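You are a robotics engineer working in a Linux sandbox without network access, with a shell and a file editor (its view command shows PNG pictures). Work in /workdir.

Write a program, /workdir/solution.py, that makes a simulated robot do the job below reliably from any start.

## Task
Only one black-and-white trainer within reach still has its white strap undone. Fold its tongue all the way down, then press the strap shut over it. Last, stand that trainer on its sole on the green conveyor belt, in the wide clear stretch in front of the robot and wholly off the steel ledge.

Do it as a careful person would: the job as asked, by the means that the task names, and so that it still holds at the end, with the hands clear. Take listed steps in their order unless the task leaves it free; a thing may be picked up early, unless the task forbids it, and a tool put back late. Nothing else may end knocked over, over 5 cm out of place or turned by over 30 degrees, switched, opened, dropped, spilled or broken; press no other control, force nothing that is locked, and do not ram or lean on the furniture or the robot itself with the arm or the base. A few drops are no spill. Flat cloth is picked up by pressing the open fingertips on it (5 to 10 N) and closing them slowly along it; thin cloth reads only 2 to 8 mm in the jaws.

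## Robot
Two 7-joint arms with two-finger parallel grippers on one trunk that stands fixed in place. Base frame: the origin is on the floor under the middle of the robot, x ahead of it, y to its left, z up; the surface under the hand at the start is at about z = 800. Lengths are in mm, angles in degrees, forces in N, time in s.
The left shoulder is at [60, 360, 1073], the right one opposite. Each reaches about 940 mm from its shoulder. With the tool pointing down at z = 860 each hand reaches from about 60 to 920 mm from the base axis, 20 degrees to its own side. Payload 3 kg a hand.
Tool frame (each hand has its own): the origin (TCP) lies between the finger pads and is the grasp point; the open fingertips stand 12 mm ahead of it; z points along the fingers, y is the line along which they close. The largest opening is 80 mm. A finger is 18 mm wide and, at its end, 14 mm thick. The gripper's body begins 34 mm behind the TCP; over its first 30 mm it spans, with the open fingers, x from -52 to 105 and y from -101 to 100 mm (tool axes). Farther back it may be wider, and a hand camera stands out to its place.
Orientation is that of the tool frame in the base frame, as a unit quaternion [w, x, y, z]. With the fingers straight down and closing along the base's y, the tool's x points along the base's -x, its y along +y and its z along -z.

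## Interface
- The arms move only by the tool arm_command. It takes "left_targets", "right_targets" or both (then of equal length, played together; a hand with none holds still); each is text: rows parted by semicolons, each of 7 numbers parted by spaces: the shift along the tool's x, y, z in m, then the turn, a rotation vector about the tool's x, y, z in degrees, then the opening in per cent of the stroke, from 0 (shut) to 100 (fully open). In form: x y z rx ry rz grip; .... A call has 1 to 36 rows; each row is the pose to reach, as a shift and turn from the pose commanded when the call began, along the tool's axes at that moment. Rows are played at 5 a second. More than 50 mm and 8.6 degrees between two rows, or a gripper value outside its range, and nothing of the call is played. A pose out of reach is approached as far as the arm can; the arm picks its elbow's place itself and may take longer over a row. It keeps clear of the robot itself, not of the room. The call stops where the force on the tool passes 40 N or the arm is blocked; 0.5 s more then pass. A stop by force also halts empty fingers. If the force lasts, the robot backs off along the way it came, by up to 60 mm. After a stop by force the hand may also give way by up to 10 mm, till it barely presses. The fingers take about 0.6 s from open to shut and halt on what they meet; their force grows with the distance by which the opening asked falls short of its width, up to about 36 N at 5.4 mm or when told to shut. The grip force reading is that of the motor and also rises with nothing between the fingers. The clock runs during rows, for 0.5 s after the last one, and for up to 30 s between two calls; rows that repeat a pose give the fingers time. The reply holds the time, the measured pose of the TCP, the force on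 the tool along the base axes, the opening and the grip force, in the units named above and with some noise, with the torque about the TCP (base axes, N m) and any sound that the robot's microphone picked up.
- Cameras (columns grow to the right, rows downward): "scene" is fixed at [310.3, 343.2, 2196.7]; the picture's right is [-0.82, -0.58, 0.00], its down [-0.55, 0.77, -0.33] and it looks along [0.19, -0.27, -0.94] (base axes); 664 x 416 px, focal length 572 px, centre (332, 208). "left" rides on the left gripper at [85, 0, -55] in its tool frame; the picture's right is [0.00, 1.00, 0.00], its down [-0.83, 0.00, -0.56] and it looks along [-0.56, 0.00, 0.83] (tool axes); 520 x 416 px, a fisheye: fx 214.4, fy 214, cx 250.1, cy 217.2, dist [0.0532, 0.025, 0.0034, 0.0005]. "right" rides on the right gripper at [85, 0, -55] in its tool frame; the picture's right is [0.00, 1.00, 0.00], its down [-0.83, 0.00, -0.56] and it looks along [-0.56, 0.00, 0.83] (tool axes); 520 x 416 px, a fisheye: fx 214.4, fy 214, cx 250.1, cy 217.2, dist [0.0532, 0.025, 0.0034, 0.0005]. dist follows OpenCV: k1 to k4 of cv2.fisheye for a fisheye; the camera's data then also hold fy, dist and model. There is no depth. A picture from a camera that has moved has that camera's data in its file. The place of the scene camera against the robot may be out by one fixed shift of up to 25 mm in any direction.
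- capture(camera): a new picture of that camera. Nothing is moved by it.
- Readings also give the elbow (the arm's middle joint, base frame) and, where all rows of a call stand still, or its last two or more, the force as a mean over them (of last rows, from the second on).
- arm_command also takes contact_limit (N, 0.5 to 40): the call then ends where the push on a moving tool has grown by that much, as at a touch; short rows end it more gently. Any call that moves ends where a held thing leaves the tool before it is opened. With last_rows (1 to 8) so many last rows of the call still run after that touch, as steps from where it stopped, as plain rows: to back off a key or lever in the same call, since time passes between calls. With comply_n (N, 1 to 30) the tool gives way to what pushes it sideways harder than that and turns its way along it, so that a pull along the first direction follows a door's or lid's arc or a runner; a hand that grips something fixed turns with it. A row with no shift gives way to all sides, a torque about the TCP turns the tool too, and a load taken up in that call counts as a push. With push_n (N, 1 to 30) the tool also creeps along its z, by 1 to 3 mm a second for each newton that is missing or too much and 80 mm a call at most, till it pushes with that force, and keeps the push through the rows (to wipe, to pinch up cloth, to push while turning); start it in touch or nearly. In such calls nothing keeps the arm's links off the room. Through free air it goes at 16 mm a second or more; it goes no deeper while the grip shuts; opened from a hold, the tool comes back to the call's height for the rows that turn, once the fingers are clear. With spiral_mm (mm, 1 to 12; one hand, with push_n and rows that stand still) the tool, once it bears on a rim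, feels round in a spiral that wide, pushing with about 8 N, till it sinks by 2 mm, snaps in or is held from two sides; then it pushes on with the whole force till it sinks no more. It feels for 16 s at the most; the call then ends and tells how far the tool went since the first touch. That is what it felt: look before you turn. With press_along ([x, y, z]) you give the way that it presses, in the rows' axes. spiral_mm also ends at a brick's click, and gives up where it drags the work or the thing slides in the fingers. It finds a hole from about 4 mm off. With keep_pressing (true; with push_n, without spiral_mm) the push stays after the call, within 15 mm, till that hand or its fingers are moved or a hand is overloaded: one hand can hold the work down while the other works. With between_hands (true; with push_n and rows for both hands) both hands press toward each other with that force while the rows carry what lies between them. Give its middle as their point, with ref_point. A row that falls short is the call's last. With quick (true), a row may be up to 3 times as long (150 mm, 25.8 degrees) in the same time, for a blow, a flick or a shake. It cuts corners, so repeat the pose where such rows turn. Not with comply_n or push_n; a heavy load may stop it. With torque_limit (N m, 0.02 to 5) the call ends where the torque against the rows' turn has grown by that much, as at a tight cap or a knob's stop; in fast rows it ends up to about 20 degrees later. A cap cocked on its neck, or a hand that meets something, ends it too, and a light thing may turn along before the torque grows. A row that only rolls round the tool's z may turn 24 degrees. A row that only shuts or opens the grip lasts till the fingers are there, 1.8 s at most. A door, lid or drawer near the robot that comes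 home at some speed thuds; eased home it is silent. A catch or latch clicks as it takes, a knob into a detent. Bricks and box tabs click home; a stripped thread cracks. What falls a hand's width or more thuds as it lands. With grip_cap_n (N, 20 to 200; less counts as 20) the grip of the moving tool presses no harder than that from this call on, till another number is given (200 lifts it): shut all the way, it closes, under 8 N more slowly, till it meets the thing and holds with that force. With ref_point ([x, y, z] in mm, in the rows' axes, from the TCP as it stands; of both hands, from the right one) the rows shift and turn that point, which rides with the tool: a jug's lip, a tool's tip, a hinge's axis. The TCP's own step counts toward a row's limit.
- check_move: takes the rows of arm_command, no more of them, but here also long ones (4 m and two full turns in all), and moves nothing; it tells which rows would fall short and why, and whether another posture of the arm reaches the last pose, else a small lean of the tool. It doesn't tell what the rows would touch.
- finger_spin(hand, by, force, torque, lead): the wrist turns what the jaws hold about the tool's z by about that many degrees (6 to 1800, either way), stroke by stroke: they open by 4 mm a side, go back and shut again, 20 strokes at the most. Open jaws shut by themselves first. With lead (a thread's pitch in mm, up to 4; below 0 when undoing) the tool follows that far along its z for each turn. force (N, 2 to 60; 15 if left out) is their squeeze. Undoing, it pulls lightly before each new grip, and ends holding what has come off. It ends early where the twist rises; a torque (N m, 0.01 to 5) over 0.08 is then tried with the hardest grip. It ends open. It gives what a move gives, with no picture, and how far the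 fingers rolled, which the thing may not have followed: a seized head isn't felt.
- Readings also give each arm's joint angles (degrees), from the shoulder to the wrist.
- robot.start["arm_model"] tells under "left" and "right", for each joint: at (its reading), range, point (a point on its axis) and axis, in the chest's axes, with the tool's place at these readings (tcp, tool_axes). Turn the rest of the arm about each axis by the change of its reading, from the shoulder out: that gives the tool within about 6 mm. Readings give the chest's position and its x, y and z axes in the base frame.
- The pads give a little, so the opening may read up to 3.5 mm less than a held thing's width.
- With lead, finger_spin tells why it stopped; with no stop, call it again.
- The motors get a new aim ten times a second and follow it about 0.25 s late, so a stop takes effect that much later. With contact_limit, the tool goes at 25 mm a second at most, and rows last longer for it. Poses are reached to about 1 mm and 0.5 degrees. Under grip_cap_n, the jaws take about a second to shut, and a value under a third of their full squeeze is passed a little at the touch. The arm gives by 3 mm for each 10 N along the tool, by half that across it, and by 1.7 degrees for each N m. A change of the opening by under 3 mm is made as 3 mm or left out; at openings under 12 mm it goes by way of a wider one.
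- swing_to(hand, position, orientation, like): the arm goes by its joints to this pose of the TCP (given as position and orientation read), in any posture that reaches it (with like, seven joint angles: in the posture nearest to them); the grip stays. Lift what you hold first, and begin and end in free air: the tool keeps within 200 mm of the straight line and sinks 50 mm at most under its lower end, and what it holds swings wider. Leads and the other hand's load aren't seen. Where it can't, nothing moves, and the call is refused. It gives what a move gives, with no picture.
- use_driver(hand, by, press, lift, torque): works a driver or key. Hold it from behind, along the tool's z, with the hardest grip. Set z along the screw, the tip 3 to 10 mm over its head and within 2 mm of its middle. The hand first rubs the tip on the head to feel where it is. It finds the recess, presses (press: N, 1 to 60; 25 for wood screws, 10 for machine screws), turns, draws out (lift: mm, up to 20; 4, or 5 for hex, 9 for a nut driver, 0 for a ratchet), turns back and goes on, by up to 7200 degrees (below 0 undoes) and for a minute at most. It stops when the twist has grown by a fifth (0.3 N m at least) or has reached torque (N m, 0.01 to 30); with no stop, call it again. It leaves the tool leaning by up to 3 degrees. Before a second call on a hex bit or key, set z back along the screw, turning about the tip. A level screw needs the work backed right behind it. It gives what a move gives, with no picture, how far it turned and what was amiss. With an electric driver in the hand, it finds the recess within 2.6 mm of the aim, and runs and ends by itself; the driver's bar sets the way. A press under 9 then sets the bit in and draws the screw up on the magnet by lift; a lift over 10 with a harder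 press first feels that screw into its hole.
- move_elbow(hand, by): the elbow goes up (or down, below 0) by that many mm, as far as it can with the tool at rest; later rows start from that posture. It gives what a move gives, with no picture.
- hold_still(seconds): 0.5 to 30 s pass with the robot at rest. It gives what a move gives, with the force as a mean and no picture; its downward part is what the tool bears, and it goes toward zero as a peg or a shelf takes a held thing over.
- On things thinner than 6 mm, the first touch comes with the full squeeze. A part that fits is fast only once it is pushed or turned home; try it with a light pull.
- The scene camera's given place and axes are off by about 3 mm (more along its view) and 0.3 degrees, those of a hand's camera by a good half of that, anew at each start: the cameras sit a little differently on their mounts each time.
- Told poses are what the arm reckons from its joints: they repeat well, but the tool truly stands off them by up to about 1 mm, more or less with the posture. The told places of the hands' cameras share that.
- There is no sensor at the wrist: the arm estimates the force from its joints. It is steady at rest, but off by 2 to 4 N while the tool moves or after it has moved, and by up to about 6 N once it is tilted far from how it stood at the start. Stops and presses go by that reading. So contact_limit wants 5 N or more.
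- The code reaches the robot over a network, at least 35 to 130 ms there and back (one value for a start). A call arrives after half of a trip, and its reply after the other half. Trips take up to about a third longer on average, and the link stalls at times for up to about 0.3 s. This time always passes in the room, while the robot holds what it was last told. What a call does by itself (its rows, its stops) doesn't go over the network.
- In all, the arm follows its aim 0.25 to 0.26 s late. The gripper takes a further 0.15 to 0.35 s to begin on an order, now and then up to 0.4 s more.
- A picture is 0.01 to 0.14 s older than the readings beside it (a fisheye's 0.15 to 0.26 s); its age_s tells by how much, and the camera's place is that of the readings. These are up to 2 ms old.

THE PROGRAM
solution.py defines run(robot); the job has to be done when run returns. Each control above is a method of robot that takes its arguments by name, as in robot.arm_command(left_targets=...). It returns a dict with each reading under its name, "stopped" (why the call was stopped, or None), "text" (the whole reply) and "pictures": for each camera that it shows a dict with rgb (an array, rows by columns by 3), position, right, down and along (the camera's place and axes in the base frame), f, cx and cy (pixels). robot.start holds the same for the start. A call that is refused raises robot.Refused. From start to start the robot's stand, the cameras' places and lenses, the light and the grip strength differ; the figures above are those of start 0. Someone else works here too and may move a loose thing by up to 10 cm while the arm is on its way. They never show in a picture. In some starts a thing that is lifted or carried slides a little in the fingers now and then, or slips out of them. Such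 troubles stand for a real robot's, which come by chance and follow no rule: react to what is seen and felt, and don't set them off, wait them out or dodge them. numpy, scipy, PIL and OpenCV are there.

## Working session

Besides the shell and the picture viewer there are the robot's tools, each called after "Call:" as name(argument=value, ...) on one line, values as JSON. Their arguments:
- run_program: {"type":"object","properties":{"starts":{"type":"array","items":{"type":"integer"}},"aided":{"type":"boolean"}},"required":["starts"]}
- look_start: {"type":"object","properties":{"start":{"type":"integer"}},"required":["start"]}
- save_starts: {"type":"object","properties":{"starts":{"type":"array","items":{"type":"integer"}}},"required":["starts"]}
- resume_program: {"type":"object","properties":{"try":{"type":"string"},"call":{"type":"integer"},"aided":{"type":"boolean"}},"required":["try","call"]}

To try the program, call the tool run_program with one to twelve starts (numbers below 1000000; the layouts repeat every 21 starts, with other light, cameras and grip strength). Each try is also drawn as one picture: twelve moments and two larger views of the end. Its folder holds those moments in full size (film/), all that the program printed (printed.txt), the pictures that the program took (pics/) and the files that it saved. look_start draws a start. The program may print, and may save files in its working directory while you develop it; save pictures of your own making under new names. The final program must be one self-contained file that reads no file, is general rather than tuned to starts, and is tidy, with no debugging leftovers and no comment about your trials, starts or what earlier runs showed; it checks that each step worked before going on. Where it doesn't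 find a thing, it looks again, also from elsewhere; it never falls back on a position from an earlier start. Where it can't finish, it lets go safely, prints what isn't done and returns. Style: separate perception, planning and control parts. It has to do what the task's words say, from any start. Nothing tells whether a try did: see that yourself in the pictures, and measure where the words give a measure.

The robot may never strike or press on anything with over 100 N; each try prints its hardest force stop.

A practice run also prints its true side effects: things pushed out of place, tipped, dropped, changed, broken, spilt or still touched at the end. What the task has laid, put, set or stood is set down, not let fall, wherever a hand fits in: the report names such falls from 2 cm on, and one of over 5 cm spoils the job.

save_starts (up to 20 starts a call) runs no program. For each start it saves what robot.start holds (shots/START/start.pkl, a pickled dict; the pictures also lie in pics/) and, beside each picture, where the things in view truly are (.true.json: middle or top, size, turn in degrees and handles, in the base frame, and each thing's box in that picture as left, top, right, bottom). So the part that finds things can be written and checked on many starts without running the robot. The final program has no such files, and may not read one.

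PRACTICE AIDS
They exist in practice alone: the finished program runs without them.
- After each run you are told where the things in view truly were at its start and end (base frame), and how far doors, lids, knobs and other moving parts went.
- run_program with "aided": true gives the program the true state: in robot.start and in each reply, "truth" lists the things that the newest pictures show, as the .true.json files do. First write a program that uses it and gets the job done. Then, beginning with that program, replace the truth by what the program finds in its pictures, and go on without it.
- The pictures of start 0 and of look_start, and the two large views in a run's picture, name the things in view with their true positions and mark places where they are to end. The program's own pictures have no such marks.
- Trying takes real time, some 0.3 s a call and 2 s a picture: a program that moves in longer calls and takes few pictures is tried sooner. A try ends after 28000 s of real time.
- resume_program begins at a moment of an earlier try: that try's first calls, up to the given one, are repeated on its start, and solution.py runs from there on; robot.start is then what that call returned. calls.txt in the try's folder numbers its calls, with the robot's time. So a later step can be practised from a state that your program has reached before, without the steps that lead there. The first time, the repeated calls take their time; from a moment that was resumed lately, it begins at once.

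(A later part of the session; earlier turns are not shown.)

Call:
run_program(starts=[105,106,107,108,109,110,111,112,113,114,115,116])

```text
start 105: the program ran to its end; ended at 102 s after 48 calls; force stops 0; side effects: none; picture: runs/023_start105/film.png
truly, at the start (base frame, mm): shoe tongue middle [510.0, 39.0, 898.0], turned to 35.0 degrees (shut 0.0, open 75.0); hook-and-loop strap middle [484.0, -2.0, 891.0], turned to 60.0 degrees (shut 0.0, open 88.0); medium black-and-white left trainer middle [502.0, 42.0, 853.0], turned -115.0 degrees; conveyor belt top [850.0, 80.0, 800.0], turned -90.0 degrees; outer side of the collar middle [662.0, 326.0, 874.0], turned to -0.0 degrees (shut 0.0, open 28.0); shoe tongue middle [691.0, 357.0, 882.0], turned to -0.0 degrees (shut 0.0, open 75.0); strap end middle [701.0, 326.0, 873.0], turned to -0.0 degrees (shut 0.0, open 70.0); hook-and-loop strap middle [698.0, 376.0, 887.0], turned to -0.0 degrees (shut 0.0, open 88.0); inner side of the collar middle [657.0, 384.0, 874.0], turned to -0.0 degrees (shut 0.0, open 28.0); inner side of the collar middle [649.0, 414.0, 874.0], turned to -0.0 degrees (shut 0.0, open 28.0); hook-and-loop strap middle [687.0, 430.0, 887.0], turned to -0.0 degrees (shut 0.0, open 88.0); medium shoe form middle [478.0, 260.0, 855.0], turned -67.0 degrees; shoe tongue middle [677.0, 447.0, 882.0], turned to -0.0 degrees (shut 0.0, open 75.0); medium shoe form middle [478.0, 260.0, 848.0], turned -67.0 degrees; large black-and-white right trainer middle [696.0, 358.0, 855.0], turned -86.0 degrees; medium shoe form middle [478.0, 260.0, 841.0], turned -67.0 degrees
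truly, at the end (base frame, mm): shoe tongue middle [805.0, 145.0, 880.0], turned to -0.0 degrees (shut 0.0, open 75.0); hook-and-loop strap middle [813.0, 127.0, 885.0], turned to -0.0 degrees (shut 0.0, open 88.0); medium black-and-white left trainer middle [810.0, 144.0, 853.0], turned -89.0 degrees; conveyor belt top [850.0, 80.0, 800.0], turned -90.0 degrees; medium shoe form middle [461.0, 475.0, 891.0], turned -89.0 degrees; medium shoe form middle [461.0, 475.0, 884.0], turned -89.0 degrees; large shoe form middle [450.0, 585.0, 898.0], turned -74.0 degrees; medium shoe form middle [461.0, 475.0, 876.0], turned -89.0 degrees; large shoe form middle [457.0, 408.0, 883.0], turned -86.0 degrees; large shoe form middle [450.0, 585.0, 890.0], turned -74.0 degrees; medium shoe form middle [461.0, 475.0, 869.0], turned -89.0 degrees; large shoe form middle [481.0, -397.0, 883.0], turned -94.0 degrees; large shoe form middle [457.0, 408.0, 875.0], turned -86.0 degrees; large shoe form middle [450.0, 585.0, 883.0], turned -74.0 degrees; medium shoe form middle [461.0, 475.0, 862.0], turned -89.0 degrees; large shoe form middle [481.0, -397.0, 875.0], turned -94.0 degrees
truly, parts that move: shoe tongue turns from 0 (shut) to 75 (open) degrees: 35 at the start, 35 to 35 on the way, 35 at the end; hook-and-loop strap turns from 0 (shut) to 88 (open) degrees: 60 at the start, 60 to 60 on the way, 60 at the end; outer side of the collar turns from 0 (shut) to 28 (open) degrees: -0 at the start, -0 to -0 on the way, -0 at the end; shoe tongue turns from 0 (shut) to 75 (open) degrees: -0 at the start, -0 to -0 on the way, -0 at the end; strap end turns from 0 (shut) to 70 (open) degrees: -0 at the start, -0 to 48 on the way, -0 at the end; hook-and-loop strap turns from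 0 (shut) to 88 (open) degrees: -0 at the start, -0 to -0 on the way, -0 at the end; inner side of the collar turns from 0 (shut) to 28 (open) degrees: -0 at the start, -0 to -0 on the way, -0 at the end; inner side of the collar turns from 0 (shut) to 28 (open) degrees: -0 at the start, -0 to -0 on the way, -0 at the end
Done: the trainer stands fastened on the belt.

start 106: the program ran to its end; ended at 97 s after 48 calls; force stops 0; side effects: none; picture: runs/023_start106/film.png
truly, at the start (base frame, mm): shoe tongue middle [510.0, 89.0, 898.0], turned to 35.0 degrees (shut 0.0, open 75.0); hook-and-loop strap middle [484.0, 48.0, 891.0], turned to 60.0 degrees (shut 0.0, open 88.0); medium black-and-white left trainer middle [502.0, 92.0, 853.0], turned -115.0 degrees; conveyor belt top [850.0, 130.0, 800.0], turned -90.0 degrees; strap end middle [492.0, 65.0, 946.0], turned to 48.0 degrees (shut 0.0, open 70.0); inner side of the collar middle [691.0, -128.0, 872.0], turned to -0.0 degrees (shut 0.0, open 28.0); small shoe form middle [446.0, -176.0, 845.0], turned -84.0 degrees; outer side of the collar middle [692.0, -185.0, 872.0], turned to -0.0 degrees (shut 0.0, open 28.0); small shoe form middle [446.0, -176.0, 838.0], turned -84.0 degrees; hook-and-loop strap middle [729.0, -138.0, 885.0], turned to -0.0 degrees (shut 0.0, open 88.0); shoe tongue middle [721.0, -156.0, 880.0], turned to -0.0 degrees (shut 0.0, open 75.0); small shoe form middle [446.0, -176.0, 831.0], turned -84.0 degrees; small shoe form middle [446.0, -176.0, 825.0], turned -84.0 degrees; medium shoe form middle [472.0, -253.0, 849.0], turned -89.0 degrees; small shoe form middle [446.0, -176.0, 818.0], turned -84.0 degrees; inner side of the collar middle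 [458.0, 81.0, 872.0], turned to -0.0 degrees (shut 0.0, open 28.0)
truly, at the end (base frame, mm): shoe tongue middle [806.0, 190.0, 880.0], turned to -0.0 degrees (shut 0.0, open 75.0); hook-and-loop strap middle [813.0, 172.0, 885.0], turned to -0.0 degrees (shut 0.0, open 88.0); medium black-and-white left trainer middle [810.0, 189.0, 853.0], turned -89.0 degrees; conveyor belt top [850.0, 130.0, 800.0], turned -90.0 degrees; large shoe form middle [457.0, 458.0, 883.0], turned -86.0 degrees; large shoe form middle [457.0, 458.0, 875.0], turned -86.0 degrees; large shoe form middle [457.0, 458.0, 867.0], turned -86.0 degrees; large shoe form middle [457.0, 458.0, 860.0], turned -86.0 degrees; large shoe form middle [457.0, 458.0, 852.0], turned -86.0 degrees; large shoe form middle [481.0, -347.0, 883.0], turned -94.0 degrees; large shoe form middle [457.0, 458.0, 844.0], turned -86.0 degrees; large shoe form middle [481.0, -347.0, 875.0], turned -94.0 degrees; large shoe form middle [457.0, 458.0, 837.0], turned -86.0 degrees; large shoe form middle [481.0, -347.0, 867.0], turned -94.0 degrees; large shoe form middle [457.0, 458.0, 829.0], turned -86.0 degrees; large shoe form middle [481.0, -347.0, 860.0], turned -94.0 degrees
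truly, parts that move: shoe tongue turns from 0 (shut) to 75 (open) degrees: 35 at the start, 35 to 35 on the way, 35 at the end; hook-and-loop strap turns from 0 (shut) to 88 (open) degrees: 60 at the start, 60 to 60 on the way, 60 at the end; strap end turns from 0 (shut) to 70 (open) degrees: 48 at the start, -0 to 48 on the way, -0 at the end; inner side of the collar turns from 0 (shut) to 28 (open) degrees: -0 at the start, -0 to -0 on the way, -0 at the end; outer side of the collar turns from 0 (shut) to 28 (open) degrees: -0 at the start, -0 to -0 on the way, -0 at the end; hook-and-loop strap turns from 0 (shut) to 88 (open) degrees: -0 at the start, -0 to -0 on the way, -0 at the end; shoe tongue turns from 0 (shut) to 75 (open) degrees: -0 at the start, -0 to -0 on the way, -0 at the end; inner side of the collar turns from 0 (shut) to 28 (open) degrees: -0 at the start, -0 to -0 on the way, -0 at the end
Done: the trainer stands fastened on the belt.

start 107: the program ran to its end; ended at 108 s after 51 calls; force stops 0; side effects: none; picture: runs/023_start107/film.png
truly, at the start (base frame, mm): shoe tongue middle [510.0, -11.0, 898.0], turned to 35.0 degrees (shut 0.0, open 75.0); hook-and-loop strap middle [484.0, -52.0, 891.0], turned to 60.0 degrees (shut 0.0, open 88.0); medium black-and-white left trainer middle [502.0, -8.0, 853.0], turned -115.0 degrees; conveyor belt top [850.0, 30.0, 800.0], turned -90.0 degrees; shoe tongue middle [691.0, 307.0, 882.0], turned to -0.0 degrees (shut 0.0, open 75.0); outer side of the collar middle [662.0, 276.0, 874.0], turned to -0.0 degrees (shut 0.0, open 28.0); hook-and-loop strap middle [698.0, 326.0, 887.0], turned to -0.0 degrees (shut 0.0, open 88.0); inner side of the collar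 middle [657.0, 334.0, 874.0], turned to -0.0 degrees (shut 0.0, open 28.0); strap end middle [701.0, 276.0, 873.0], turned to -0.0 degrees (shut 0.0, open 70.0); inner side of the collar middle [649.0, 364.0, 874.0], turned to -0.0 degrees (shut 0.0, open 28.0); hook-and-loop strap middle [687.0, 380.0, 887.0], turned to -0.0 degrees (shut 0.0, open 88.0); shoe tongue middle [677.0, 397.0, 882.0], turned to -0.0 degrees (shut 0.0, open 75.0); outer side of the collar middle [692.0, -285.0, 872.0], turned to -0.0 degrees (shut 0.0, open 28.0); inner side of the collar middle [691.0, -228.0, 872.0], turned to -0.0 degrees (shut 0.0, open 28.0); shoe tongue middle [721.0, -256.0, 880.0], turned to -0.0 degrees (shut 0.0, open 75.0); hook-and-loop strap middle [729.0, -238.0, 885.0], turned to -0.0 degrees (shut 0.0, open 88.0)
truly, at the end (base frame, mm): shoe tongue middle [795.0, 94.0, 880.0], turned to -0.0 degrees (shut 0.0, open 75.0); hook-and-loop strap middle [803.0, 76.0, 885.0], turned to 0.0 degrees (shut 0.0, open 88.0); medium black-and-white left trainer middle [800.0, 93.0, 853.0], turned -88.0 degrees; conveyor belt top [850.0, 30.0, 800.0], turned -90.0 degrees; large shoe form middle [450.0, 535.0, 898.0], turned -74.0 degrees; large shoe form middle [450.0, 535.0, 890.0], turned -74.0 degrees; medium shoe form middle [461.0, 425.0, 891.0], turned -89.0 degrees; large shoe form middle [450.0, 535.0, 883.0], turned -74.0 degrees; medium shoe form middle [461.0, 425.0, 884.0], turned -89.0 degrees; large shoe form middle [481.0, -447.0, 883.0], turned -94.0 degrees; large shoe form middle [450.0, 535.0, 875.0], turned -74.0 degrees; medium shoe form middle [461.0, 425.0, 876.0], turned -89.0 degrees; large shoe form middle [481.0, -447.0, 875.0], turned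 -94.0 degrees; large shoe form middle [450.0, 535.0, 867.0], turned -74.0 degrees; medium shoe form middle [461.0, 425.0, 869.0], turned -89.0 degrees; large shoe form middle [481.0, -447.0, 867.0], turned -94.0 degrees
truly, parts that move: shoe tongue turns from 0 (shut) to 75 (open) degrees: 35 at the start, 35 to 35 on the way, 35 at the end; hook-and-loop strap turns from 0 (shut) to 88 (open) degrees: 60 at the start, 60 to 60 on the way, 60 at the end; shoe tongue turns from 0 (shut) to 75 (open) degrees: -0 at the start, -0 to -0 on the way, -0 at the end; outer side of the collar turns from 0 (shut) to 28 (open) degrees: -0 at the start, -0 to -0 on the way, -0 at the end; hook-and-loop strap turns from 0 (shut) to 88 (open) degrees: -0 at the start, -0 to -0 on the way, -0 at the end; inner side of the collar turns from 0 (shut) to 28 (open) degrees: -0 at the start, -0 to -0 on the way, -0 at the end; strap end turns from 0 (shut) to 70 (open) degrees: -0 at the start, -0 to 48 on the way, -0 at the end; inner side of the collar turns from 0 (shut) to 28 (open) degrees: -0 at the start, -0 to -0 on the way, -0 at the end
Done: the trainer stands fastened on the belt.

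start 108: the program ran to its end; ended at 98 s after 48 calls; force stops 0; side effects: none; picture: runs/023_start108/film.png
truly, at the start (base frame, mm): shoe tongue middle [510.0, 39.0, 898.0], turned to 35.0 degrees (shut 0.0, open 75.0); hook-and-loop strap middle [484.0, -2.0, 891.0], turned to 60.0 degrees (shut 0.0, open 88.0); medium black-and-white left trainer middle [502.0, 42.0, 853.0], turned -115.0 degrees; conveyor belt top [850.0, 80.0, 800.0], turned -90.0 degrees; medium shoe form middle [478.0, 260.0, 855.0], turned -67.0 degrees; medium shoe form middle [478.0, 260.0, 848.0], turned -67.0 degrees; large shoe form middle [457.0, 408.0, 883.0], turned -86.0 degrees; medium shoe form middle [478.0, 260.0, 841.0], turned -67.0 degrees; large shoe form middle [457.0, 408.0, 875.0], turned -86.0 degrees; medium shoe form middle [478.0, 260.0, 834.0], turned -67.0 degrees; small shoe form middle [459.0, 325.0, 838.0], turned -84.0 degrees; large shoe form middle [457.0, 408.0, 867.0], turned -86.0 degrees; medium shoe form middle [478.0, 260.0, 827.0], turned -67.0 degrees; small shoe form middle [459.0, 325.0, 831.0], turned -84.0 degrees; large shoe form middle [457.0, 408.0, 860.0], turned -86.0 degrees; medium shoe form middle [478.0, 260.0, 820.0], turned -67.0 degrees
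truly, at the end (base frame, mm): shoe tongue middle [807.0, 141.0, 880.0], turned to -0.0 degrees (shut 0.0, open 75.0); hook-and-loop strap middle [815.0, 123.0, 885.0], turned to -0.0 degrees (shut 0.0, open 88.0); medium black-and-white left trainer middle [812.0, 141.0, 853.0], turned -89.0 degrees; conveyor belt top [850.0, 80.0, 800.0], turned -90.0 degrees; medium shoe form middle [461.0, 475.0, 891.0], turned -89.0 degrees; medium shoe form middle [461.0, 475.0, 884.0], turned -89.0 degrees; large shoe form middle [450.0, 585.0, 898.0], turned -74.0 degrees; medium shoe form middle [461.0, 475.0, 876.0], turned -89.0 degrees; large shoe form middle [457.0, 408.0, 883.0], turned -86.0 degrees; large shoe form middle [450.0, 585.0, 890.0], turned -74.0 degrees; medium shoe form middle [461.0, 475.0, 869.0], turned -89.0 degrees; large shoe form middle [457.0, 408.0, 875.0], turned -86.0 degrees; large shoe form middle [450.0, 585.0, 883.0], turned -74.0 degrees; large shoe form middle [481.0, -397.0, 883.0], turned -94.0 degrees; large shoe form middle [457.0, 408.0, 867.0], turned -86.0 degrees; large shoe form middle [450.0, 585.0, 875.0], turned -74.0 degrees
truly, parts that move: shoe tongue turns from 0 (shut) to 75 (open) degrees: 35 at the start, -0 to 35 on the way, -0 at the end; hook-and-loop strap turns from 0 (shut) to 88 (open) degrees: 60 at the start, -0 to 60 on the way, -0 at the end; shoe tongue turns from 0 (shut) to 75 (open) degrees: 35 at the start, 35 to 35 on the way, 35 at the end; hook-and-loop strap turns from 0 (shut) to 88 (open) degrees: 60 at the start, 60 to 60 on the way, 60 at the end; outer side of the collar turns from 0 (shut) to 28 (open) degrees: -0 at the start, -0 to -0 on the way, -0 at the end; hook-and-loop strap turns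 from 0 (shut) to 88 (open) degrees: -0 at the start, -0 to -0 on the way, -0 at the end; shoe tongue turns from 0 (shut) to 75 (open) degrees: -0 at the start, -0 to -0 on the way, -0 at the end; inner side of the collar turns from 0 (shut) to 28 (open) degrees: -0 at the start, -0 to -0 on the way, -0 at the end
Done: the trainer stands fastened on the belt.

start 109: the program ran to its end; ended at 97 s after 48 calls; force stops 0; side effects: none; picture: runs/023_start109/film.png
truly, at the start (base frame, mm): shoe tongue middle [510.0, 89.0, 898.0], turned to 35.0 degrees (shut 0.0, open 75.0); hook-and-loop strap middle [484.0, 48.0, 891.0], turned to 60.0 degrees (shut 0.0, open 88.0); medium black-and-white left trainer middle [502.0, 92.0, 853.0], turned -115.0 degrees; conveyor belt top [850.0, 130.0, 800.0], turned -90.0 degrees; inner side of the collar middle [691.0, -128.0, 872.0], turned to -0.0 degrees (shut 0.0, open 28.0); hook-and-loop strap middle [729.0, -138.0, 885.0], turned to -0.0 degrees (shut 0.0, open 88.0); outer side of the collar middle [692.0, -185.0, 872.0], turned to -0.0 degrees (shut 0.0, open 28.0); shoe tongue middle [721.0, -156.0, 880.0], turned to -0.0 degrees (shut 0.0, open 75.0); strap end middle [729.0, -188.0, 871.0], turned to -0.0 degrees (shut 0.0, open 70.0); hook-and-loop strap middle [713.0, -271.0, 887.0], turned to -0.0 degrees (shut 0.0, open 88.0); inner side of the collar middle [672.0, -275.0, 874.0], turned to -0.0 degrees (shut 0.0, open 28.0); shoe tongue middle [712.0, -290.0, 882.0], turned to -0.0 degrees (shut 0.0, open 75.0); large shoe form middle [457.0, 458.0, 883.0], turned -86.0 degrees; large shoe form middle [457.0, 458.0, 875.0], turned -86.0 degrees; medium shoe form middle [478.0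, 310.0, 855.0], turned -67.0 degrees; medium black-and-white right trainer middle [726.0, -155.0, 853.0], turned -90.0 degrees
truly, at the end (base frame, mm): shoe tongue middle [801.0, 188.0, 880.0], turned to -0.0 degrees (shut 0.0, open 75.0); hook-and-loop strap middle [808.0, 170.0, 885.0], turned to -0.0 degrees (shut 0.0, open 88.0); medium black-and-white left trainer middle [806.0, 188.0, 853.0], turned -90.0 degrees; conveyor belt top [850.0, 130.0, 800.0], turned -90.0 degrees; medium shoe form middle [461.0, 525.0, 891.0], turned -89.0 degrees; large shoe form middle [457.0, 458.0, 883.0], turned -86.0 degrees; medium shoe form middle [461.0, 525.0, 884.0], turned -89.0 degrees; large shoe form middle [457.0, 458.0, 875.0], turned -86.0 degrees; medium shoe form middle [461.0, 525.0, 876.0], turned -89.0 degrees; large shoe form middle [457.0, 458.0, 867.0], turned -86.0 degrees; medium shoe form middle [461.0, 525.0, 869.0], turned -89.0 degrees; large shoe form middle [457.0, 458.0, 860.0], turned -86.0 degrees; medium shoe form middle [461.0, 525.0, 862.0], turned -89.0 degrees; large shoe form middle [450.0, 635.0, 898.0], turned -74.0 degrees; large shoe form middle [457.0, 458.0, 852.0], turned -86.0 degrees; large shoe form middle [481.0, -347.0, 883.0], turned -94.0 degrees
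truly, parts that move: shoe tongue turns from 0 (shut) to 75 (open) degrees: 35 at the start, 35 to 35 on the way, 35 at the end; hook-and-loop strap turns from 0 (shut) to 88 (open) degrees: 60 at the start, 60 to 60 on the way, 60 at the end; inner side of the collar turns from 0 (shut) to 28 (open) degrees: -0 at the start, -0 to -0 on the way, -0 at the end; hook-and-loop strap turns from 0 (shut) to 88 (open) degrees: -0 at the start, -0 to -0 on the way, -0 at the end; outer side of the collar turns from 0 (shut) to 28 (open) degrees: -0 at the start, -0 to -0 on the way, -0 at the end; shoe tongue turns from 0 (shut) to 75 (open) degrees: -0 at the start, -0 to -0 on the way, -0 at the end; strap end turns from 0 (shut) to 70 (open) degrees: -0 at the start, -0 to 48 on the way, -0 at the end; hook-and-loop strap turns from 0 (shut) to 88 (open) degrees: -0 at the start, -0 to -0 on the way, -0 at the end
Done: the trainer stands fastened on the belt.

start 110: the program ran to its end; ended at 105 s after 51 calls; force stops 0; side effects: none; picture: runs/023_start110/film.png
truly, at the start (base frame, mm): shoe tongue middle [510.0, -11.0, 898.0], turned to 35.0 degrees (shut 0.0, open 75.0); hook-and-loop strap middle [484.0, -52.0, 891.0], turned to 60.0 degrees (shut 0.0, open 88.0); medium black-and-white left trainer middle [502.0, -8.0, 853.0], turned -115.0 degrees; conveyor belt top [850.0, 30.0, 800.0], turned -90.0 degrees; outer side of the collar middle [662.0, 276.0, 874.0], turned to -0.0 degrees (shut 0.0, open 28.0); shoe tongue middle [691.0, 307.0, 882.0], turned to -0.0 degrees (shut 0.0, open 75.0); inner side of the collar middle [657.0, 334.0, 874.0], turned to -0.0 degrees (shut 0.0, open 28.0); hook-and-loop strap middle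 [697.0, 326.0, 887.0], turned to -0.0 degrees (shut 0.0, open 88.0); strap end middle [701.0, 276.0, 873.0], turned to -0.0 degrees (shut 0.0, open 70.0); inner side of the collar middle [649.0, 364.0, 874.0], turned to -0.0 degrees (shut 0.0, open 28.0); medium shoe form middle [478.0, 210.0, 855.0], turned -67.0 degrees; hook-and-loop strap middle [687.0, 380.0, 887.0], turned to -0.0 degrees (shut 0.0, open 88.0); large shoe form middle [457.0, 359.0, 883.0], turned -86.0 degrees; medium shoe form middle [478.0, 210.0, 848.0], turned -67.0 degrees; large shoe form middle [457.0, 359.0, 875.0], turned -86.0 degrees; shoe tongue middle [677.0, 397.0, 882.0], turned to -0.0 degrees (shut 0.0, open 75.0)
truly, at the end (base frame, mm): shoe tongue middle [796.0, 96.0, 880.0], turned to -0.0 degrees (shut 0.0, open 75.0); hook-and-loop strap middle [803.0, 79.0, 885.0], turned to -0.0 degrees (shut 0.0, open 88.0); medium black-and-white left trainer middle [800.0, 96.0, 853.0], turned -89.0 degrees; conveyor belt top [850.0, 30.0, 800.0], turned -90.0 degrees; large shoe form middle [450.0, 535.0, 898.0], turned -74.0 degrees; large shoe form middle [450.0, 535.0, 890.0], turned -74.0 degrees; medium shoe form middle [460.0, 425.0, 891.0], turned -89.0 degrees; large shoe form middle [450.0, 535.0, 883.0], turned -74.0 degrees; medium shoe form middle [461.0, 425.0, 884.0], turned -89.0 degrees; large shoe form middle [481.0, -447.0, 883.0], turned -94.0 degrees; large shoe form middle [450.0, 535.0, 875.0], turned -74.0 degrees; medium shoe form middle [461.0, 425.0, 876.0], turned -89.0 degrees; large shoe form middle [481.0, -447.0, 875.0], turned -94.0 degrees; large shoe form middle [450.0, 535.0, 867.0], turned -74.0 degrees; medium shoe form middle [461.0, 425.0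, 869.0], turned -89.0 degrees; large shoe form middle [481.0, -447.0, 867.0], turned -94.0 degrees
truly, parts that move: shoe tongue turns from 0 (shut) to 75 (open) degrees: 35 at the start, 35 to 35 on the way, 35 at the end; hook-and-loop strap turns from 0 (shut) to 88 (open) degrees: 60 at the start, 60 to 60 on the way, 60 at the end; outer side of the collar turns from 0 (shut) to 28 (open) degrees: -0 at the start, -0 to -0 on the way, -0 at the end; shoe tongue turns from 0 (shut) to 75 (open) degrees: -0 at the start, -0 to -0 on the way, -0 at the end; inner side of the collar turns from 0 (shut) to 28 (open) degrees: -0 at the start, -0 to -0 on the way, -0 at the end; hook-and-loop strap turns from 0 (shut) to 88 (open) degrees: -0 at the start, -0 to -0 on the way, -0 at the end; strap end turns from 0 (shut) to 70 (open) degrees: -0 at the start, -0 to 48 on the way, -0 at the end; inner side of the collar turns from 0 (shut) to 28 (open) degrees: -0 at the start, -0 to -0 on the way, -0 at the end
Done: the trainer stands fastened on the belt.

start 111: the program ran to its end; ended at 96 s after 48 calls; force stops 0; side effects: none; picture: runs/023_start111/film.png
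truly, at the start (base frame, mm): shoe tongue middle [510.0, 89.0, 898.0], turned to 35.0 degrees (shut 0.0, open 75.0); hook-and-loop strap middle [484.0, 48.0, 891.0], turned to 60.0 degrees (shut 0.0, open 88.0); medium black-and-white left trainer middle [502.0, 92.0, 853.0], turned -115.0 degrees; conveyor belt top [850.0, 130.0, 800.0], turned -90.0 degrees; medium shoe form middle [478.0, 310.0, 855.0], turned -67.0 degrees; medium shoe form middle [478.0, 310.0, 848.0], turned -67.0 degrees; outer side of the collar middle [692.0, -185.0, 872.0], turned to -0.0 degrees (shut 0.0, open 28.0); inner side of the collar middle [672.0, -275.0, 874.0], turned to -0.0 degrees (shut 0.0, open 28.0); hook-and-loop strap middle [713.0, -271.0, 887.0], turned to -0.0 degrees (shut 0.0, open 88.0); medium shoe form middle [478.0, 310.0, 841.0], turned -67.0 degrees; shoe tongue middle [721.0, -156.0, 880.0], turned to -0.0 degrees (shut 0.0, open 75.0); inner side of the collar middle [691.0, -128.0, 872.0], turned to -0.0 degrees (shut 0.0, open 28.0); hook-and-loop strap middle [729.0, -138.0, 885.0], turned to -0.0 degrees (shut 0.0, open 88.0); medium shoe form middle [478.0, 310.0, 834.0], turned -67.0 degrees; shoe tongue middle [712.0, -290.0, 882.0], turned to -0.0 degrees (shut 0.0, open 75.0); strap end middle [729.0, -188.0, 871.0], turned to -0.0 degrees (shut 0.0, open 70.0)
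truly, at the end (base frame, mm): shoe tongue middle [804.0, 180.0, 880.0], turned to -0.0 degrees (shut 0.0, open 75.0); hook-and-loop strap middle [812.0, 162.0, 885.0], turned to -0.0 degrees (shut 0.0, open 88.0); medium black-and-white left trainer middle [809.0, 180.0, 853.0], turned -89.0 degrees; conveyor belt top [850.0, 130.0, 800.0], turned -90.0 degrees; medium shoe form middle [461.0, 525.0, 891.0], turned -89.0 degrees; large shoe form middle [457.0, 458.0, 883.0], turned -86.0 degrees; medium shoe form middle [461.0, 525.0, 884.0], turned -89.0 degrees; large shoe form middle [457.0, 458.0, 875.0], turned -86.0 degrees; medium shoe form middle [461.0, 525.0, 876.0], turned -89.0 degrees; large shoe form middle [457.0, 458.0, 867.0], turned -86.0 degrees; medium shoe form middle [461.0, 525.0, 869.0], turned -89.0 degrees; large shoe form middle [457.0, 458.0, 860.0], turned -86.0 degrees; large shoe form middle [450.0, 635.0, 898.0], turned -74.0 degrees; large shoe form middle [457.0, 458.0, 852.0], turned -86.0 degrees; large shoe form middle [450.0, 635.0, 890.0], turned -74.0 degrees; large shoe form middle [481.0, -347.0, 883.0], turned -94.0 degrees
truly, parts that move: shoe tongue turns from 0 (shut) to 75 (open) degrees: 35 at the start, 35 to 35 on the way, 35 at the end; hook-and-loop strap turns from 0 (shut) to 88 (open) degrees: 60 at the start, 60 to 60 on the way, 60 at the end; outer side of the collar turns from 0 (shut) to 28 (open) degrees: -0 at the start, -0 to -0 on the way, -0 at the end; inner side of the collar turns from 0 (shut) to 28 (open) degrees: -0 at the start, -0 to -0 on the way, -0 at the end; hook-and-loop strap turns from 0 (shut) to 88 (open) degrees: -0 at the start, -0 to -0 on the way, -0 at the end; shoe tongue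 turns from 0 (shut) to 75 (open) degrees: -0 at the start, -0 to -0 on the way, -0 at the end; inner side of the collar turns from 0 (shut) to 28 (open) degrees: -0 at the start, -0 to -0 on the way, -0 at the end; hook-and-loop strap turns from 0 (shut) to 88 (open) degrees: -0 at the start, -0 to -0 on the way, -0 at the end
Done: the trainer stands fastened on the belt.

start 112: the program ran to its end; ended at 109 s after 51 calls; force stops 0; side effects: none; picture: runs/023_start112/film.png
truly, at the start (base frame, mm): shoe tongue middle [510.0, -11.0, 898.0], turned to 35.0 degrees (shut 0.0, open 75.0); hook-and-loop strap middle [484.0, -52.0, 891.0], turned to 60.0 degrees (shut 0.0, open 88.0); medium black-and-white left trainer middle [502.0, -8.0, 853.0], turned -115.0 degrees; conveyor belt top [850.0, 30.0, 800.0], turned -90.0 degrees; small shoe form middle [446.0, -276.0, 845.0], turned -84.0 degrees; medium shoe form middle [472.0, -353.0, 849.0], turned -89.0 degrees; small shoe form middle [446.0, -276.0, 838.0], turned -84.0 degrees; medium shoe form middle [472.0, -353.0, 841.0], turned -89.0 degrees; small shoe form middle [446.0, -276.0, 831.0], turned -84.0 degrees; medium shoe form middle [472.0, -353.0, 834.0], turned -89.0 degrees; small shoe form middle [446.0, -276.0, 825.0], turned -84.0 degrees; large shoe form middle [481.0, -447.0, 883.0], turned -94.0 degrees; medium shoe form middle [472.0, -353.0, 827.0], turned -89.0 degrees; inner side of the collar middle [657.0, 334.0, 874.0], turned to -0.0 degrees (shut 0.0, open 28.0); large shoe form middle [481.0, -447.0, 875.0], turned -94.0 degrees; outer side of the collar middle [662.0, 276.0, 874.0], turned to -0.0 degrees (shut 0.0, open 28.0)
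truly, at the end (base frame, mm): shoe tongue middle [799.0, 96.0, 880.0], turned to -0.0 degrees (shut 0.0, open 75.0); hook-and-loop strap middle [807.0, 78.0, 885.0], turned to -0.0 degrees (shut 0.0, open 88.0); medium black-and-white left trainer middle [804.0, 96.0, 853.0], turned -90.0 degrees; conveyor belt top [850.0, 30.0, 800.0], turned -90.0 degrees; large shoe form middle [450.0, 535.0, 898.0], turned -74.0 degrees; large shoe form middle [450.0, 535.0, 890.0], turned -74.0 degrees; medium shoe form middle [461.0, 425.0, 891.0], turned -89.0 degrees; large shoe form middle [450.0, 535.0, 883.0], turned -74.0 degrees; medium shoe form middle [461.0, 425.0, 884.0], turned -89.0 degrees; large shoe form middle [481.0, -447.0, 883.0], turned -94.0 degrees; large shoe form middle [450.0, 535.0, 875.0], turned -74.0 degrees; medium shoe form middle [461.0, 425.0, 876.0], turned -89.0 degrees; large shoe form middle [481.0, -447.0, 875.0], turned -94.0 degrees; large shoe form middle [450.0, 535.0, 867.0], turned -74.0 degrees; medium shoe form middle [461.0, 425.0, 869.0], turned -89.0 degrees; large shoe form middle [481.0, -447.0, 867.0], turned -94.0 degrees
truly, parts that move: shoe tongue turns from 0 (shut) to 75 (open) degrees: 35 at the start, -0 to 35 on the way, -0 at the end; hook-and-loop strap turns from 0 (shut) to 88 (open) degrees: 60 at the start, -0 to 60 on the way, -0 at the end; inner side of the collar turns from 0 (shut) to 28 (open) degrees: -0 at the start, -0 to -0 on the way, -0 at the end; outer side of the collar turns from 0 (shut) to 28 (open) degrees: -0 at the start, -0 to -0 on the way, -0 at the end; strap end turns from 0 (shut) to 70 (open) degrees: 48 at the start, -0 to 48 on the way, -0 at the end; inner side of the collar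 turns from 0 (shut) to 28 (open) degrees: -0 at the start, -0 to -0 on the way, -0 at the end; inner side of the collar turns from 0 (shut) to 28 (open) degrees: -0 at the start, -0 to -0 on the way, -0 at the end; inner side of the collar turns from 0 (shut) to 28 (open) degrees: -0 at the start, -0 to -0 on the way, -0 at the end
Done: the trainer stands fastened on the belt.

start 113: the program ran to its end; ended at 106 s after 51 calls; force stops 0; side effects: none; picture: runs/023_start113/film.png
truly, at the start (base frame, mm): shoe tongue middle [510.0, -11.0, 898.0], turned to 35.0 degrees (shut 0.0, open 75.0); hook-and-loop strap middle [484.0, -52.0, 891.0], turned to 60.0 degrees (shut 0.0, open 88.0); medium black-and-white left trainer middle [502.0, -8.0, 853.0], turned -115.0 degrees; conveyor belt top [850.0, 30.0, 800.0], turned -90.0 degrees; strap end middle [492.0, -35.0, 946.0], turned to 48.0 degrees (shut 0.0, open 70.0); small shoe form middle [446.0, -276.0, 845.0], turned -84.0 degrees; small shoe form middle [446.0, -276.0, 838.0], turned -84.0 degrees; small shoe form middle [446.0, -276.0, 831.0], turned -84.0 degrees; small shoe form middle [446.0, -276.0, 825.0], turned -84.0 degrees; medium shoe form middle [472.0, -353.0, 849.0], turned -89.0 degrees; small shoe form middle [446.0, -276.0, 818.0], turned -84.0 degrees; medium shoe form middle [472.0, -353.0, 841.0], turned -89.0 degrees; medium shoe form middle [472.0, -353.0, 834.0], turned -89.0 degrees; inner side of the collar middle [458.0, -19.0, 872.0], turned to -0.0 degrees (shut 0.0, open 28.0); medium shoe form middle [472.0, -353.0, 827.0], turned -89.0 degrees; inner side of the collar middle [691.0, -228.0, 872.0], turned to -0.0 degrees (shut 0.0, open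 28.0)
truly, at the end (base frame, mm): shoe tongue middle [800.0, 96.0, 880.0], turned to -0.0 degrees (shut 0.0, open 75.0); hook-and-loop strap middle [807.0, 78.0, 885.0], turned to -0.0 degrees (shut 0.0, open 88.0); medium black-and-white left trainer middle [805.0, 96.0, 853.0], turned -90.0 degrees; conveyor belt top [850.0, 30.0, 800.0], turned -90.0 degrees; large shoe form middle [450.0, 535.0, 898.0], turned -74.0 degrees; large shoe form middle [450.0, 535.0, 890.0], turned -74.0 degrees; medium shoe form middle [460.0, 425.0, 891.0], turned -89.0 degrees; large shoe form middle [450.0, 535.0, 883.0], turned -74.0 degrees; medium shoe form middle [461.0, 425.0, 884.0], turned -89.0 degrees; large shoe form middle [481.0, -447.0, 883.0], turned -94.0 degrees; large shoe form middle [450.0, 535.0, 875.0], turned -74.0 degrees; medium shoe form middle [461.0, 425.0, 876.0], turned -89.0 degrees; large shoe form middle [481.0, -447.0, 875.0], turned -94.0 degrees; medium shoe form middle [461.0, 425.0, 869.0], turned -89.0 degrees; large shoe form middle [450.0, 535.0, 867.0], turned -74.0 degrees; large shoe form middle [481.0, -447.0, 867.0], turned -94.0 degrees
truly, parts that move: shoe tongue turns from 0 (shut) to 75 (open) degrees: 35 at the start, -0 to 35 on the way, -0 at the end; hook-and-loop strap turns from 0 (shut) to 88 (open) degrees: 60 at the start, -0 to 60 on the way, -0 at the end; strap end turns from 0 (shut) to 70 (open) degrees: 48 at the start, -0 to 48 on the way, -0 at the end; inner side of the collar turns from 0 (shut) to 28 (open) degrees: -0 at the start, -0 to -0 on the way, -0 at the end; inner side of the collar turns from 0 (shut) to 28 (open) degrees: -0 at the start, -0 to -0 on the way, -0 at the end; outer side of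 the collar turns from 0 (shut) to 28 (open) degrees: -0 at the start, -0 to -0 on the way, -0 at the end; inner side of the collar turns from 0 (shut) to 28 (open) degrees: -0 at the start, -0 to -0 on the way, -0 at the end; inner side of the collar turns from 0 (shut) to 28 (open) degrees: -0 at the start, -0 to -0 on the way, -0 at the end
Done: the trainer stands fastened on the belt.

start 114: the program ran to its end; ended at 140 s after 71 calls; force stops 0; side effects: none; picture: runs/023_start114/film.png
truly, at the start (base frame, mm): shoe tongue middle [510.0, -11.0, 898.0], turned to 35.0 degrees (shut 0.0, open 75.0); hook-and-loop strap middle [484.0, -52.0, 891.0], turned to 60.0 degrees (shut 0.0, open 88.0); medium black-and-white left trainer middle [502.0, -8.0, 853.0], turned -115.0 degrees; conveyor belt top [850.0, 30.0, 800.0], turned -90.0 degrees; small shoe form middle [446.0, -276.0, 845.0], turned -84.0 degrees; strap end middle [492.0, -35.0, 946.0], turned to 48.0 degrees (shut 0.0, open 70.0); small shoe form middle [446.0, -276.0, 838.0], turned -84.0 degrees; small shoe form middle [446.0, -276.0, 831.0], turned -84.0 degrees; medium shoe form middle [472.0, -353.0, 849.0], turned -89.0 degrees; medium shoe form middle [478.0, 210.0, 855.0], turned -67.0 degrees; small shoe form middle [446.0, -276.0, 825.0], turned -84.0 degrees; medium shoe form middle [472.0, -353.0, 841.0], turned -89.0 degrees; medium shoe form middle [478.0, 210.0, 848.0], turned -67.0 degrees; small shoe form middle [446.0, -276.0, 818.0], turned -84.0 degrees; medium shoe form middle [472.0, -353.0, 834.0], turned -89.0 degrees; medium shoe form middle [478.0, 210.0, 841.0], turned -67.0 degrees
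truly, at the end (base frame, mm): shoe tongue middle [798.0, 93.0, 880.0], turned to -0.0 degrees (shut 0.0, open 75.0); hook-and-loop strap middle [806.0, 75.0, 885.0], turned to -0.0 degrees (shut 0.0, open 88.0); medium black-and-white left trainer middle [803.0, 93.0, 853.0], turned -90.0 degrees; conveyor belt top [850.0, 30.0, 800.0], turned -90.0 degrees; large shoe form middle [481.0, -447.0, 883.0], turned -94.0 degrees; large shoe form middle [481.0, -447.0, 875.0], turned -94.0 degrees; large shoe form middle [481.0, -447.0, 867.0], turned -94.0 degrees; large shoe form middle [457.0, 358.0, 883.0], turned -86.0 degrees; large shoe form middle [481.0, -447.0, 860.0], turned -94.0 degrees; large shoe form middle [457.0, 358.0, 875.0], turned -86.0 degrees; large shoe form middle [481.0, -447.0, 852.0], turned -94.0 degrees; large shoe form middle [457.0, 358.0, 867.0], turned -86.0 degrees; large shoe form middle [481.0, -447.0, 844.0], turned -94.0 degrees; large shoe form middle [457.0, 358.0, 860.0], turned -86.0 degrees; large shoe form middle [481.0, -447.0, 837.0], turned -94.0 degrees; large shoe form middle [457.0, 358.0, 852.0], turned -86.0 degrees
truly, parts that move: shoe tongue turns from 0 (shut) to 75 (open) degrees: 35 at the start, -0 to 35 on the way, -0 at the end; hook-and-loop strap turns from 0 (shut) to 88 (open) degrees: 60 at the start, -0 to 60 on the way, -0 at the end; strap end turns from 0 (shut) to 70 (open) degrees: 48 at the start, -0 to 48 on the way, -0 at the end; inner side of the collar turns from 0 (shut) to 28 (open) degrees: -0 at the start, -0 to -0 on the way, -0 at the end; outer side of the collar turns from 0 (shut) to 28 (open) degrees: -0 at the start, -0 to -0 on the way, -0 at the end; inner side of the collar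 turns from 0 (shut) to 28 (open) degrees: -0 at the start, -0 to -0 on the way, -0 at the end; inner side of the collar turns from 0 (shut) to 28 (open) degrees: -0 at the start, -0 to -0 on the way, -0 at the end; outer side of the collar turns from 0 (shut) to 28 (open) degrees: -0 at the start, -0 to -0 on the way, -0 at the end
Done: the trainer stands fastened on the belt.

start 115: the program ran to its end; ended at 106 s after 51 calls; force stops 0; side effects: none; picture: runs/023_start115/film.png
truly, at the start (base frame, mm): shoe tongue middle [510.0, -11.0, 898.0], turned to 35.0 degrees (shut 0.0, open 75.0); hook-and-loop strap middle [484.0, -52.0, 891.0], turned to 60.0 degrees (shut 0.0, open 88.0); medium black-and-white left trainer middle [502.0, -8.0, 853.0], turned -115.0 degrees; conveyor belt top [850.0, 30.0, 800.0], turned -90.0 degrees; medium shoe form middle [478.0, 210.0, 855.0], turned -67.0 degrees; medium shoe form middle [478.0, 210.0, 848.0], turned -67.0 degrees; strap end middle [492.0, -35.0, 946.0], turned to 48.0 degrees (shut 0.0, open 70.0); small shoe form middle [446.0, -276.0, 845.0], turned -84.0 degrees; medium shoe form middle [478.0, 210.0, 841.0], turned -67.0 degrees; large shoe form middle [457.0, 358.0, 883.0], turned -86.0 degrees; small shoe form middle [446.0, -276.0, 838.0], turned -84.0 degrees; medium shoe form middle [478.0, 210.0, 834.0], turned -67.0 degrees; large shoe form middle [457.0, 358.0, 875.0], turned -86.0 degrees; small shoe form middle [459.0, 275.0, 838.0], turned -84.0 degrees; outer side of the collar middle [662.0, 276.0, 874.0], turned to -0.0 degrees (shut 0.0, open 28.0); small shoe form middle [446.0, -276.0, 831.0], turned -84.0 degrees
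truly, at the end (base frame, mm): shoe tongue middle [800.0, 97.0, 880.0], turned to -0.0 degrees (shut 0.0, open 75.0); hook-and-loop strap middle [808.0, 79.0, 885.0], turned to -0.0 degrees (shut 0.0, open 88.0); medium black-and-white left trainer middle [805.0, 97.0, 853.0], turned -89.0 degrees; conveyor belt top [850.0, 30.0, 800.0], turned -90.0 degrees; large shoe form middle [450.0, 535.0, 898.0], turned -74.0 degrees; large shoe form middle [450.0, 535.0, 890.0], turned -74.0 degrees; medium shoe form middle [461.0, 425.0, 891.0], turned -89.0 degrees; large shoe form middle [450.0, 535.0, 883.0], turned -74.0 degrees; medium shoe form middle [461.0, 425.0, 884.0], turned -89.0 degrees; large shoe form middle [481.0, -447.0, 883.0], turned -94.0 degrees; large shoe form middle [450.0, 535.0, 875.0], turned -74.0 degrees; medium shoe form middle [461.0, 425.0, 876.0], turned -89.0 degrees; large shoe form middle [481.0, -447.0, 875.0], turned -94.0 degrees; large shoe form middle [450.0, 535.0, 867.0], turned -74.0 degrees; medium shoe form middle [461.0, 425.0, 869.0], turned -89.0 degrees; large shoe form middle [481.0, -447.0, 867.0], turned -94.0 degrees
truly, parts that move: shoe tongue turns from 0 (shut) to 75 (open) degrees: 35 at the start, -0 to 35 on the way, -0 at the end; hook-and-loop strap turns from 0 (shut) to 88 (open) degrees: 60 at the start, -0 to 60 on the way, -0 at the end; strap end turns from 0 (shut) to 70 (open) degrees: 48 at the start, -0 to 48 on the way, -0 at the end; outer side of the collar turns from 0 (shut) to 28 (open) degrees: -0 at the start, -0 to -0 on the way, -0 at the end; inner side of the collar turns from 0 (shut) to 28 (open) degrees: -0 at the start, -0 to -0 on the way, -0 at the end; inner side of the collar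 turns from 0 (shut) to 28 (open) degrees: -0 at the start, -0 to -0 on the way, -0 at the end; inner side of the collar turns from 0 (shut) to 28 (open) degrees: -0 at the start, -0 to -0 on the way, -0 at the end; outer side of the collar turns from 0 (shut) to 28 (open) degrees: -0 at the start, -0 to -0 on the way, -0 at the end
Done: the trainer stands fastened on the belt.

start 116: the program ran to its end; ended at 105 s after 51 calls; force stops 0; side effects: none; picture: runs/023_start116/film.png
truly, at the start (base frame, mm): shoe tongue middle [510.0, -11.0, 898.0], turned to 35.0 degrees (shut 0.0, open 75.0); hook-and-loop strap middle [484.0, -52.0, 891.0], turned to 60.0 degrees (shut 0.0, open 88.0); medium black-and-white left trainer middle [502.0, -8.0, 853.0], turned -115.0 degrees; conveyor belt top [850.0, 30.0, 800.0], turned -90.0 degrees; medium shoe form middle [478.0, 210.0, 855.0], turned -67.0 degrees; large shoe form middle [457.0, 358.0, 883.0], turned -86.0 degrees; medium shoe form middle [478.0, 210.0, 848.0], turned -67.0 degrees; strap end middle [492.0, -35.0, 946.0], turned to 48.0 degrees (shut 0.0, open 70.0); large shoe form middle [457.0, 358.0, 875.0], turned -86.0 degrees; medium shoe form middle [478.0, 210.0, 841.0], turned -67.0 degrees; large shoe form middle [457.0, 358.0, 867.0], turned -86.0 degrees; medium shoe form middle [478.0, 210.0, 834.0], turned -67.0 degrees; small shoe form middle [459.0, 275.0, 838.0], turned -84.0 degrees; large shoe form middle [457.0, 358.0, 860.0], turned -86.0 degrees; small shoe form middle [459.0, 275.0, 831.0], turned -84.0 degrees; medium shoe form middle [478.0, 210.0, 827.0], turned -67.0 degrees
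truly, at the end (base frame, mm): shoe tongue middle [798.0, 96.0, 880.0], turned to -0.0 degrees (shut 0.0, open 75.0); hook-and-loop strap middle [806.0, 78.0, 885.0], turned to -0.0 degrees (shut 0.0, open 88.0); medium black-and-white left trainer middle [803.0, 95.0, 853.0], turned -90.0 degrees; conveyor belt top [850.0, 30.0, 800.0], turned -90.0 degrees; large shoe form middle [450.0, 535.0, 898.0], turned -74.0 degrees; large shoe form middle [450.0, 535.0, 890.0], turned -74.0 degrees; medium shoe form middle [461.0, 425.0, 891.0], turned -89.0 degrees; large shoe form middle [450.0, 535.0, 883.0], turned -74.0 degrees; large shoe form middle [481.0, -447.0, 883.0], turned -94.0 degrees; medium shoe form middle [461.0, 425.0, 884.0], turned -89.0 degrees; large shoe form middle [450.0, 535.0, 875.0], turned -74.0 degrees; large shoe form middle [481.0, -447.0, 875.0], turned -94.0 degrees; medium shoe form middle [461.0, 425.0, 876.0], turned -89.0 degrees; large shoe form middle [450.0, 535.0, 867.0], turned -74.0 degrees; medium shoe form middle [461.0, 425.0, 869.0], turned -89.0 degrees; large shoe form middle [481.0, -447.0, 867.0], turned -94.0 degrees
truly, parts that move: shoe tongue turns from 0 (shut) to 75 (open) degrees: 35 at the start, -0 to 35 on the way, -0 at the end; hook-and-loop strap turns from 0 (shut) to 88 (open) degrees: 60 at the start, -0 to 60 on the way, -0 at the end; strap end turns from 0 (shut) to 70 (open) degrees: 48 at the start, -0 to 48 on the way, -0 at the end; inner side of the collar turns from 0 (shut) to 28 (open) degrees: -0 at the start, -0 to -0 on the way, -0 at the end; outer side of the collar turns from 0 (shut) to 28 (open) degrees: -0 at the start, -0 to -0 on the way, -0 at the end; inner side of the collar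 turns from 0 (shut) to 28 (open) degrees: -0 at the start, -0 to -0 on the way, -0 at the end; inner side of the collar turns from 0 (shut) to 28 (open) degrees: -0 at the start, -0 to -0 on the way, -0 at the end; outer side of the collar turns from 0 (shut) to 28 (open) degrees: -0 at the start, -0 to -0 on the way, -0 at the end
Done: the trainer stands fastened on the belt.
```

```bash
cd /workdir; awk '{printf "%s:%s%s ", $1,$2,substr($4,1,1)}' runs/023_start114/calls.txt; echo; awk '{printf "%s:%s%s ", $1,$2,substr($4,1,1)}' runs/023_start113/calls.txt; echo; ls runs/023_start114/pics | grep png | tr '\n' ' '
```

```text
1:2.7a 2:5.4a 3:5.5c 4:7.9a 5:10.3a 6:10.4c 7:10.6c 8:16.6a 9:16.7c 10:20.3a 11:23.9a 12:24.0c 13:27.5a 14:27.6c 15:31.9a 16:32.0c 17:36.6a 18:38.7a 19:42.1a 20:42.2c 21:45.8a 22:49.3a 23:49.5c 24:53.0a 25:53.2c 26:58.0a 27:58.1c 28:63.2a 29:65.2a 30:68.6a 31:68.8c 32:71.1a 33:71.2c 34:74.9a 35:78.4a 36:78.5c 37:80.9a 38:82.3a 39:82.5c 40:86.1a 41:88.1a 42:90.1a 43:91.2a 44:93.2a 45:95.3a 46:96.3a 47:96.4c 48:97.9a 49:98.0c 50:101.7a 51:103.7a 52:104.9a 53:107.6a 54:109.0a 55:111.0a 56:113.2a 57:114.4a 58:114.5c 59:116.0a 60:116.2c 61:119.8a 62:121.8a 63:123.0a 64:125.7a 65:128.3a 66:130.4a 67:132.3a 68:134.5a 69:135.5a 70:135.7c 71:139.5a 
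1:2.2a 2:4.7a 3:4.8c 4:7.1a 5:9.5a 6:9.5c 7:9.6c 8:15.5a 9:15.6c 10:19.8a 11:23.2a 12:23.2c 13:26.7a 14:26.8c 15:30.9a 16:30.9c 17:35.6a 18:37.6a 19:40.9a 20:41.0c 21:44.4a 22:48.5a 23:48.6c 24:52.1a 25:52.2c 26:56.9a 27:56.9c 28:62.2a 29:64.9a 30:68.3a 31:68.3c 32:70.6a 33:70.6c 34:74.2a 35:77.7a 36:77.8c 37:80.0a 38:81.4a 39:81.4c 40:85.0a 41:86.8a 42:87.9a 43:90.5a 44:93.0a 45:95.5a 46:97.7a 47:99.4a 48:101.5a 49:102.5a 50:102.5c 51:106.3a 
000_left.png 000_right.png 000_scene.png 004_left.png 007_right.png 009_scene.png 012_right.png 016_left.png 018_left.png 021_left.png 026_left.png 030_right.png 033_right.png 035_right.png 042_right.png 044_right.png 048_left.png 052_left.png 063_left.png 065_left.png 077_left.png 079_left.png 092_left.png 
```

View /workdir/runs/023_start114/film.png

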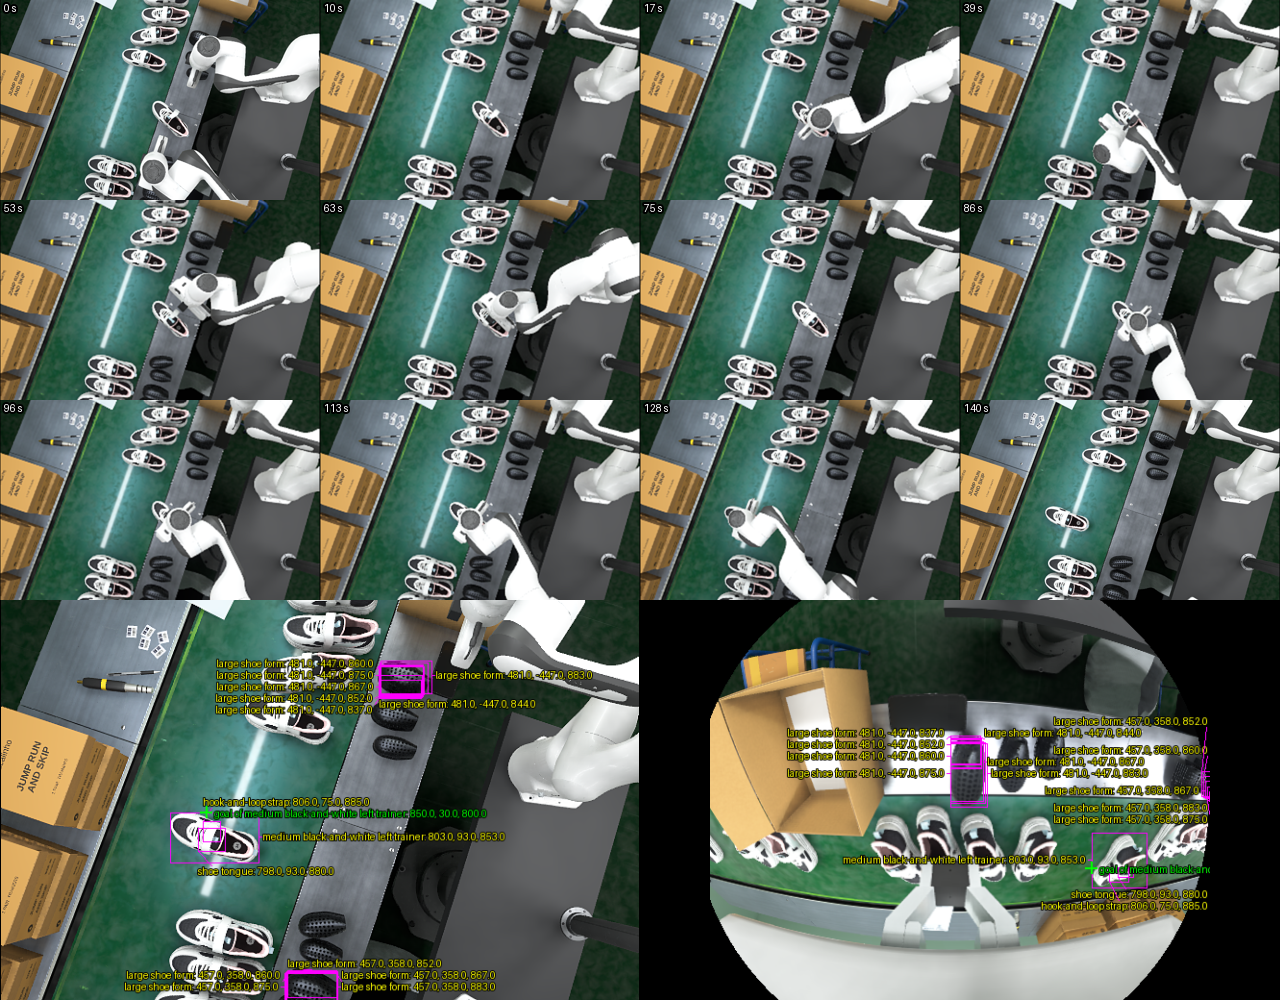

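```bash
cd /workdir; cp solution.py dev/final_v1.py; md5sum solution.py; cat > solution.py <<'E'
def run(robot):
    s=robot.start
    print({k:s[k] for k in ('clock','stopped','left_position','left_opening','left_grasp_force')})
E
```

```text
afb2cf70b57616212c3fb399baac819e  solution.py
```

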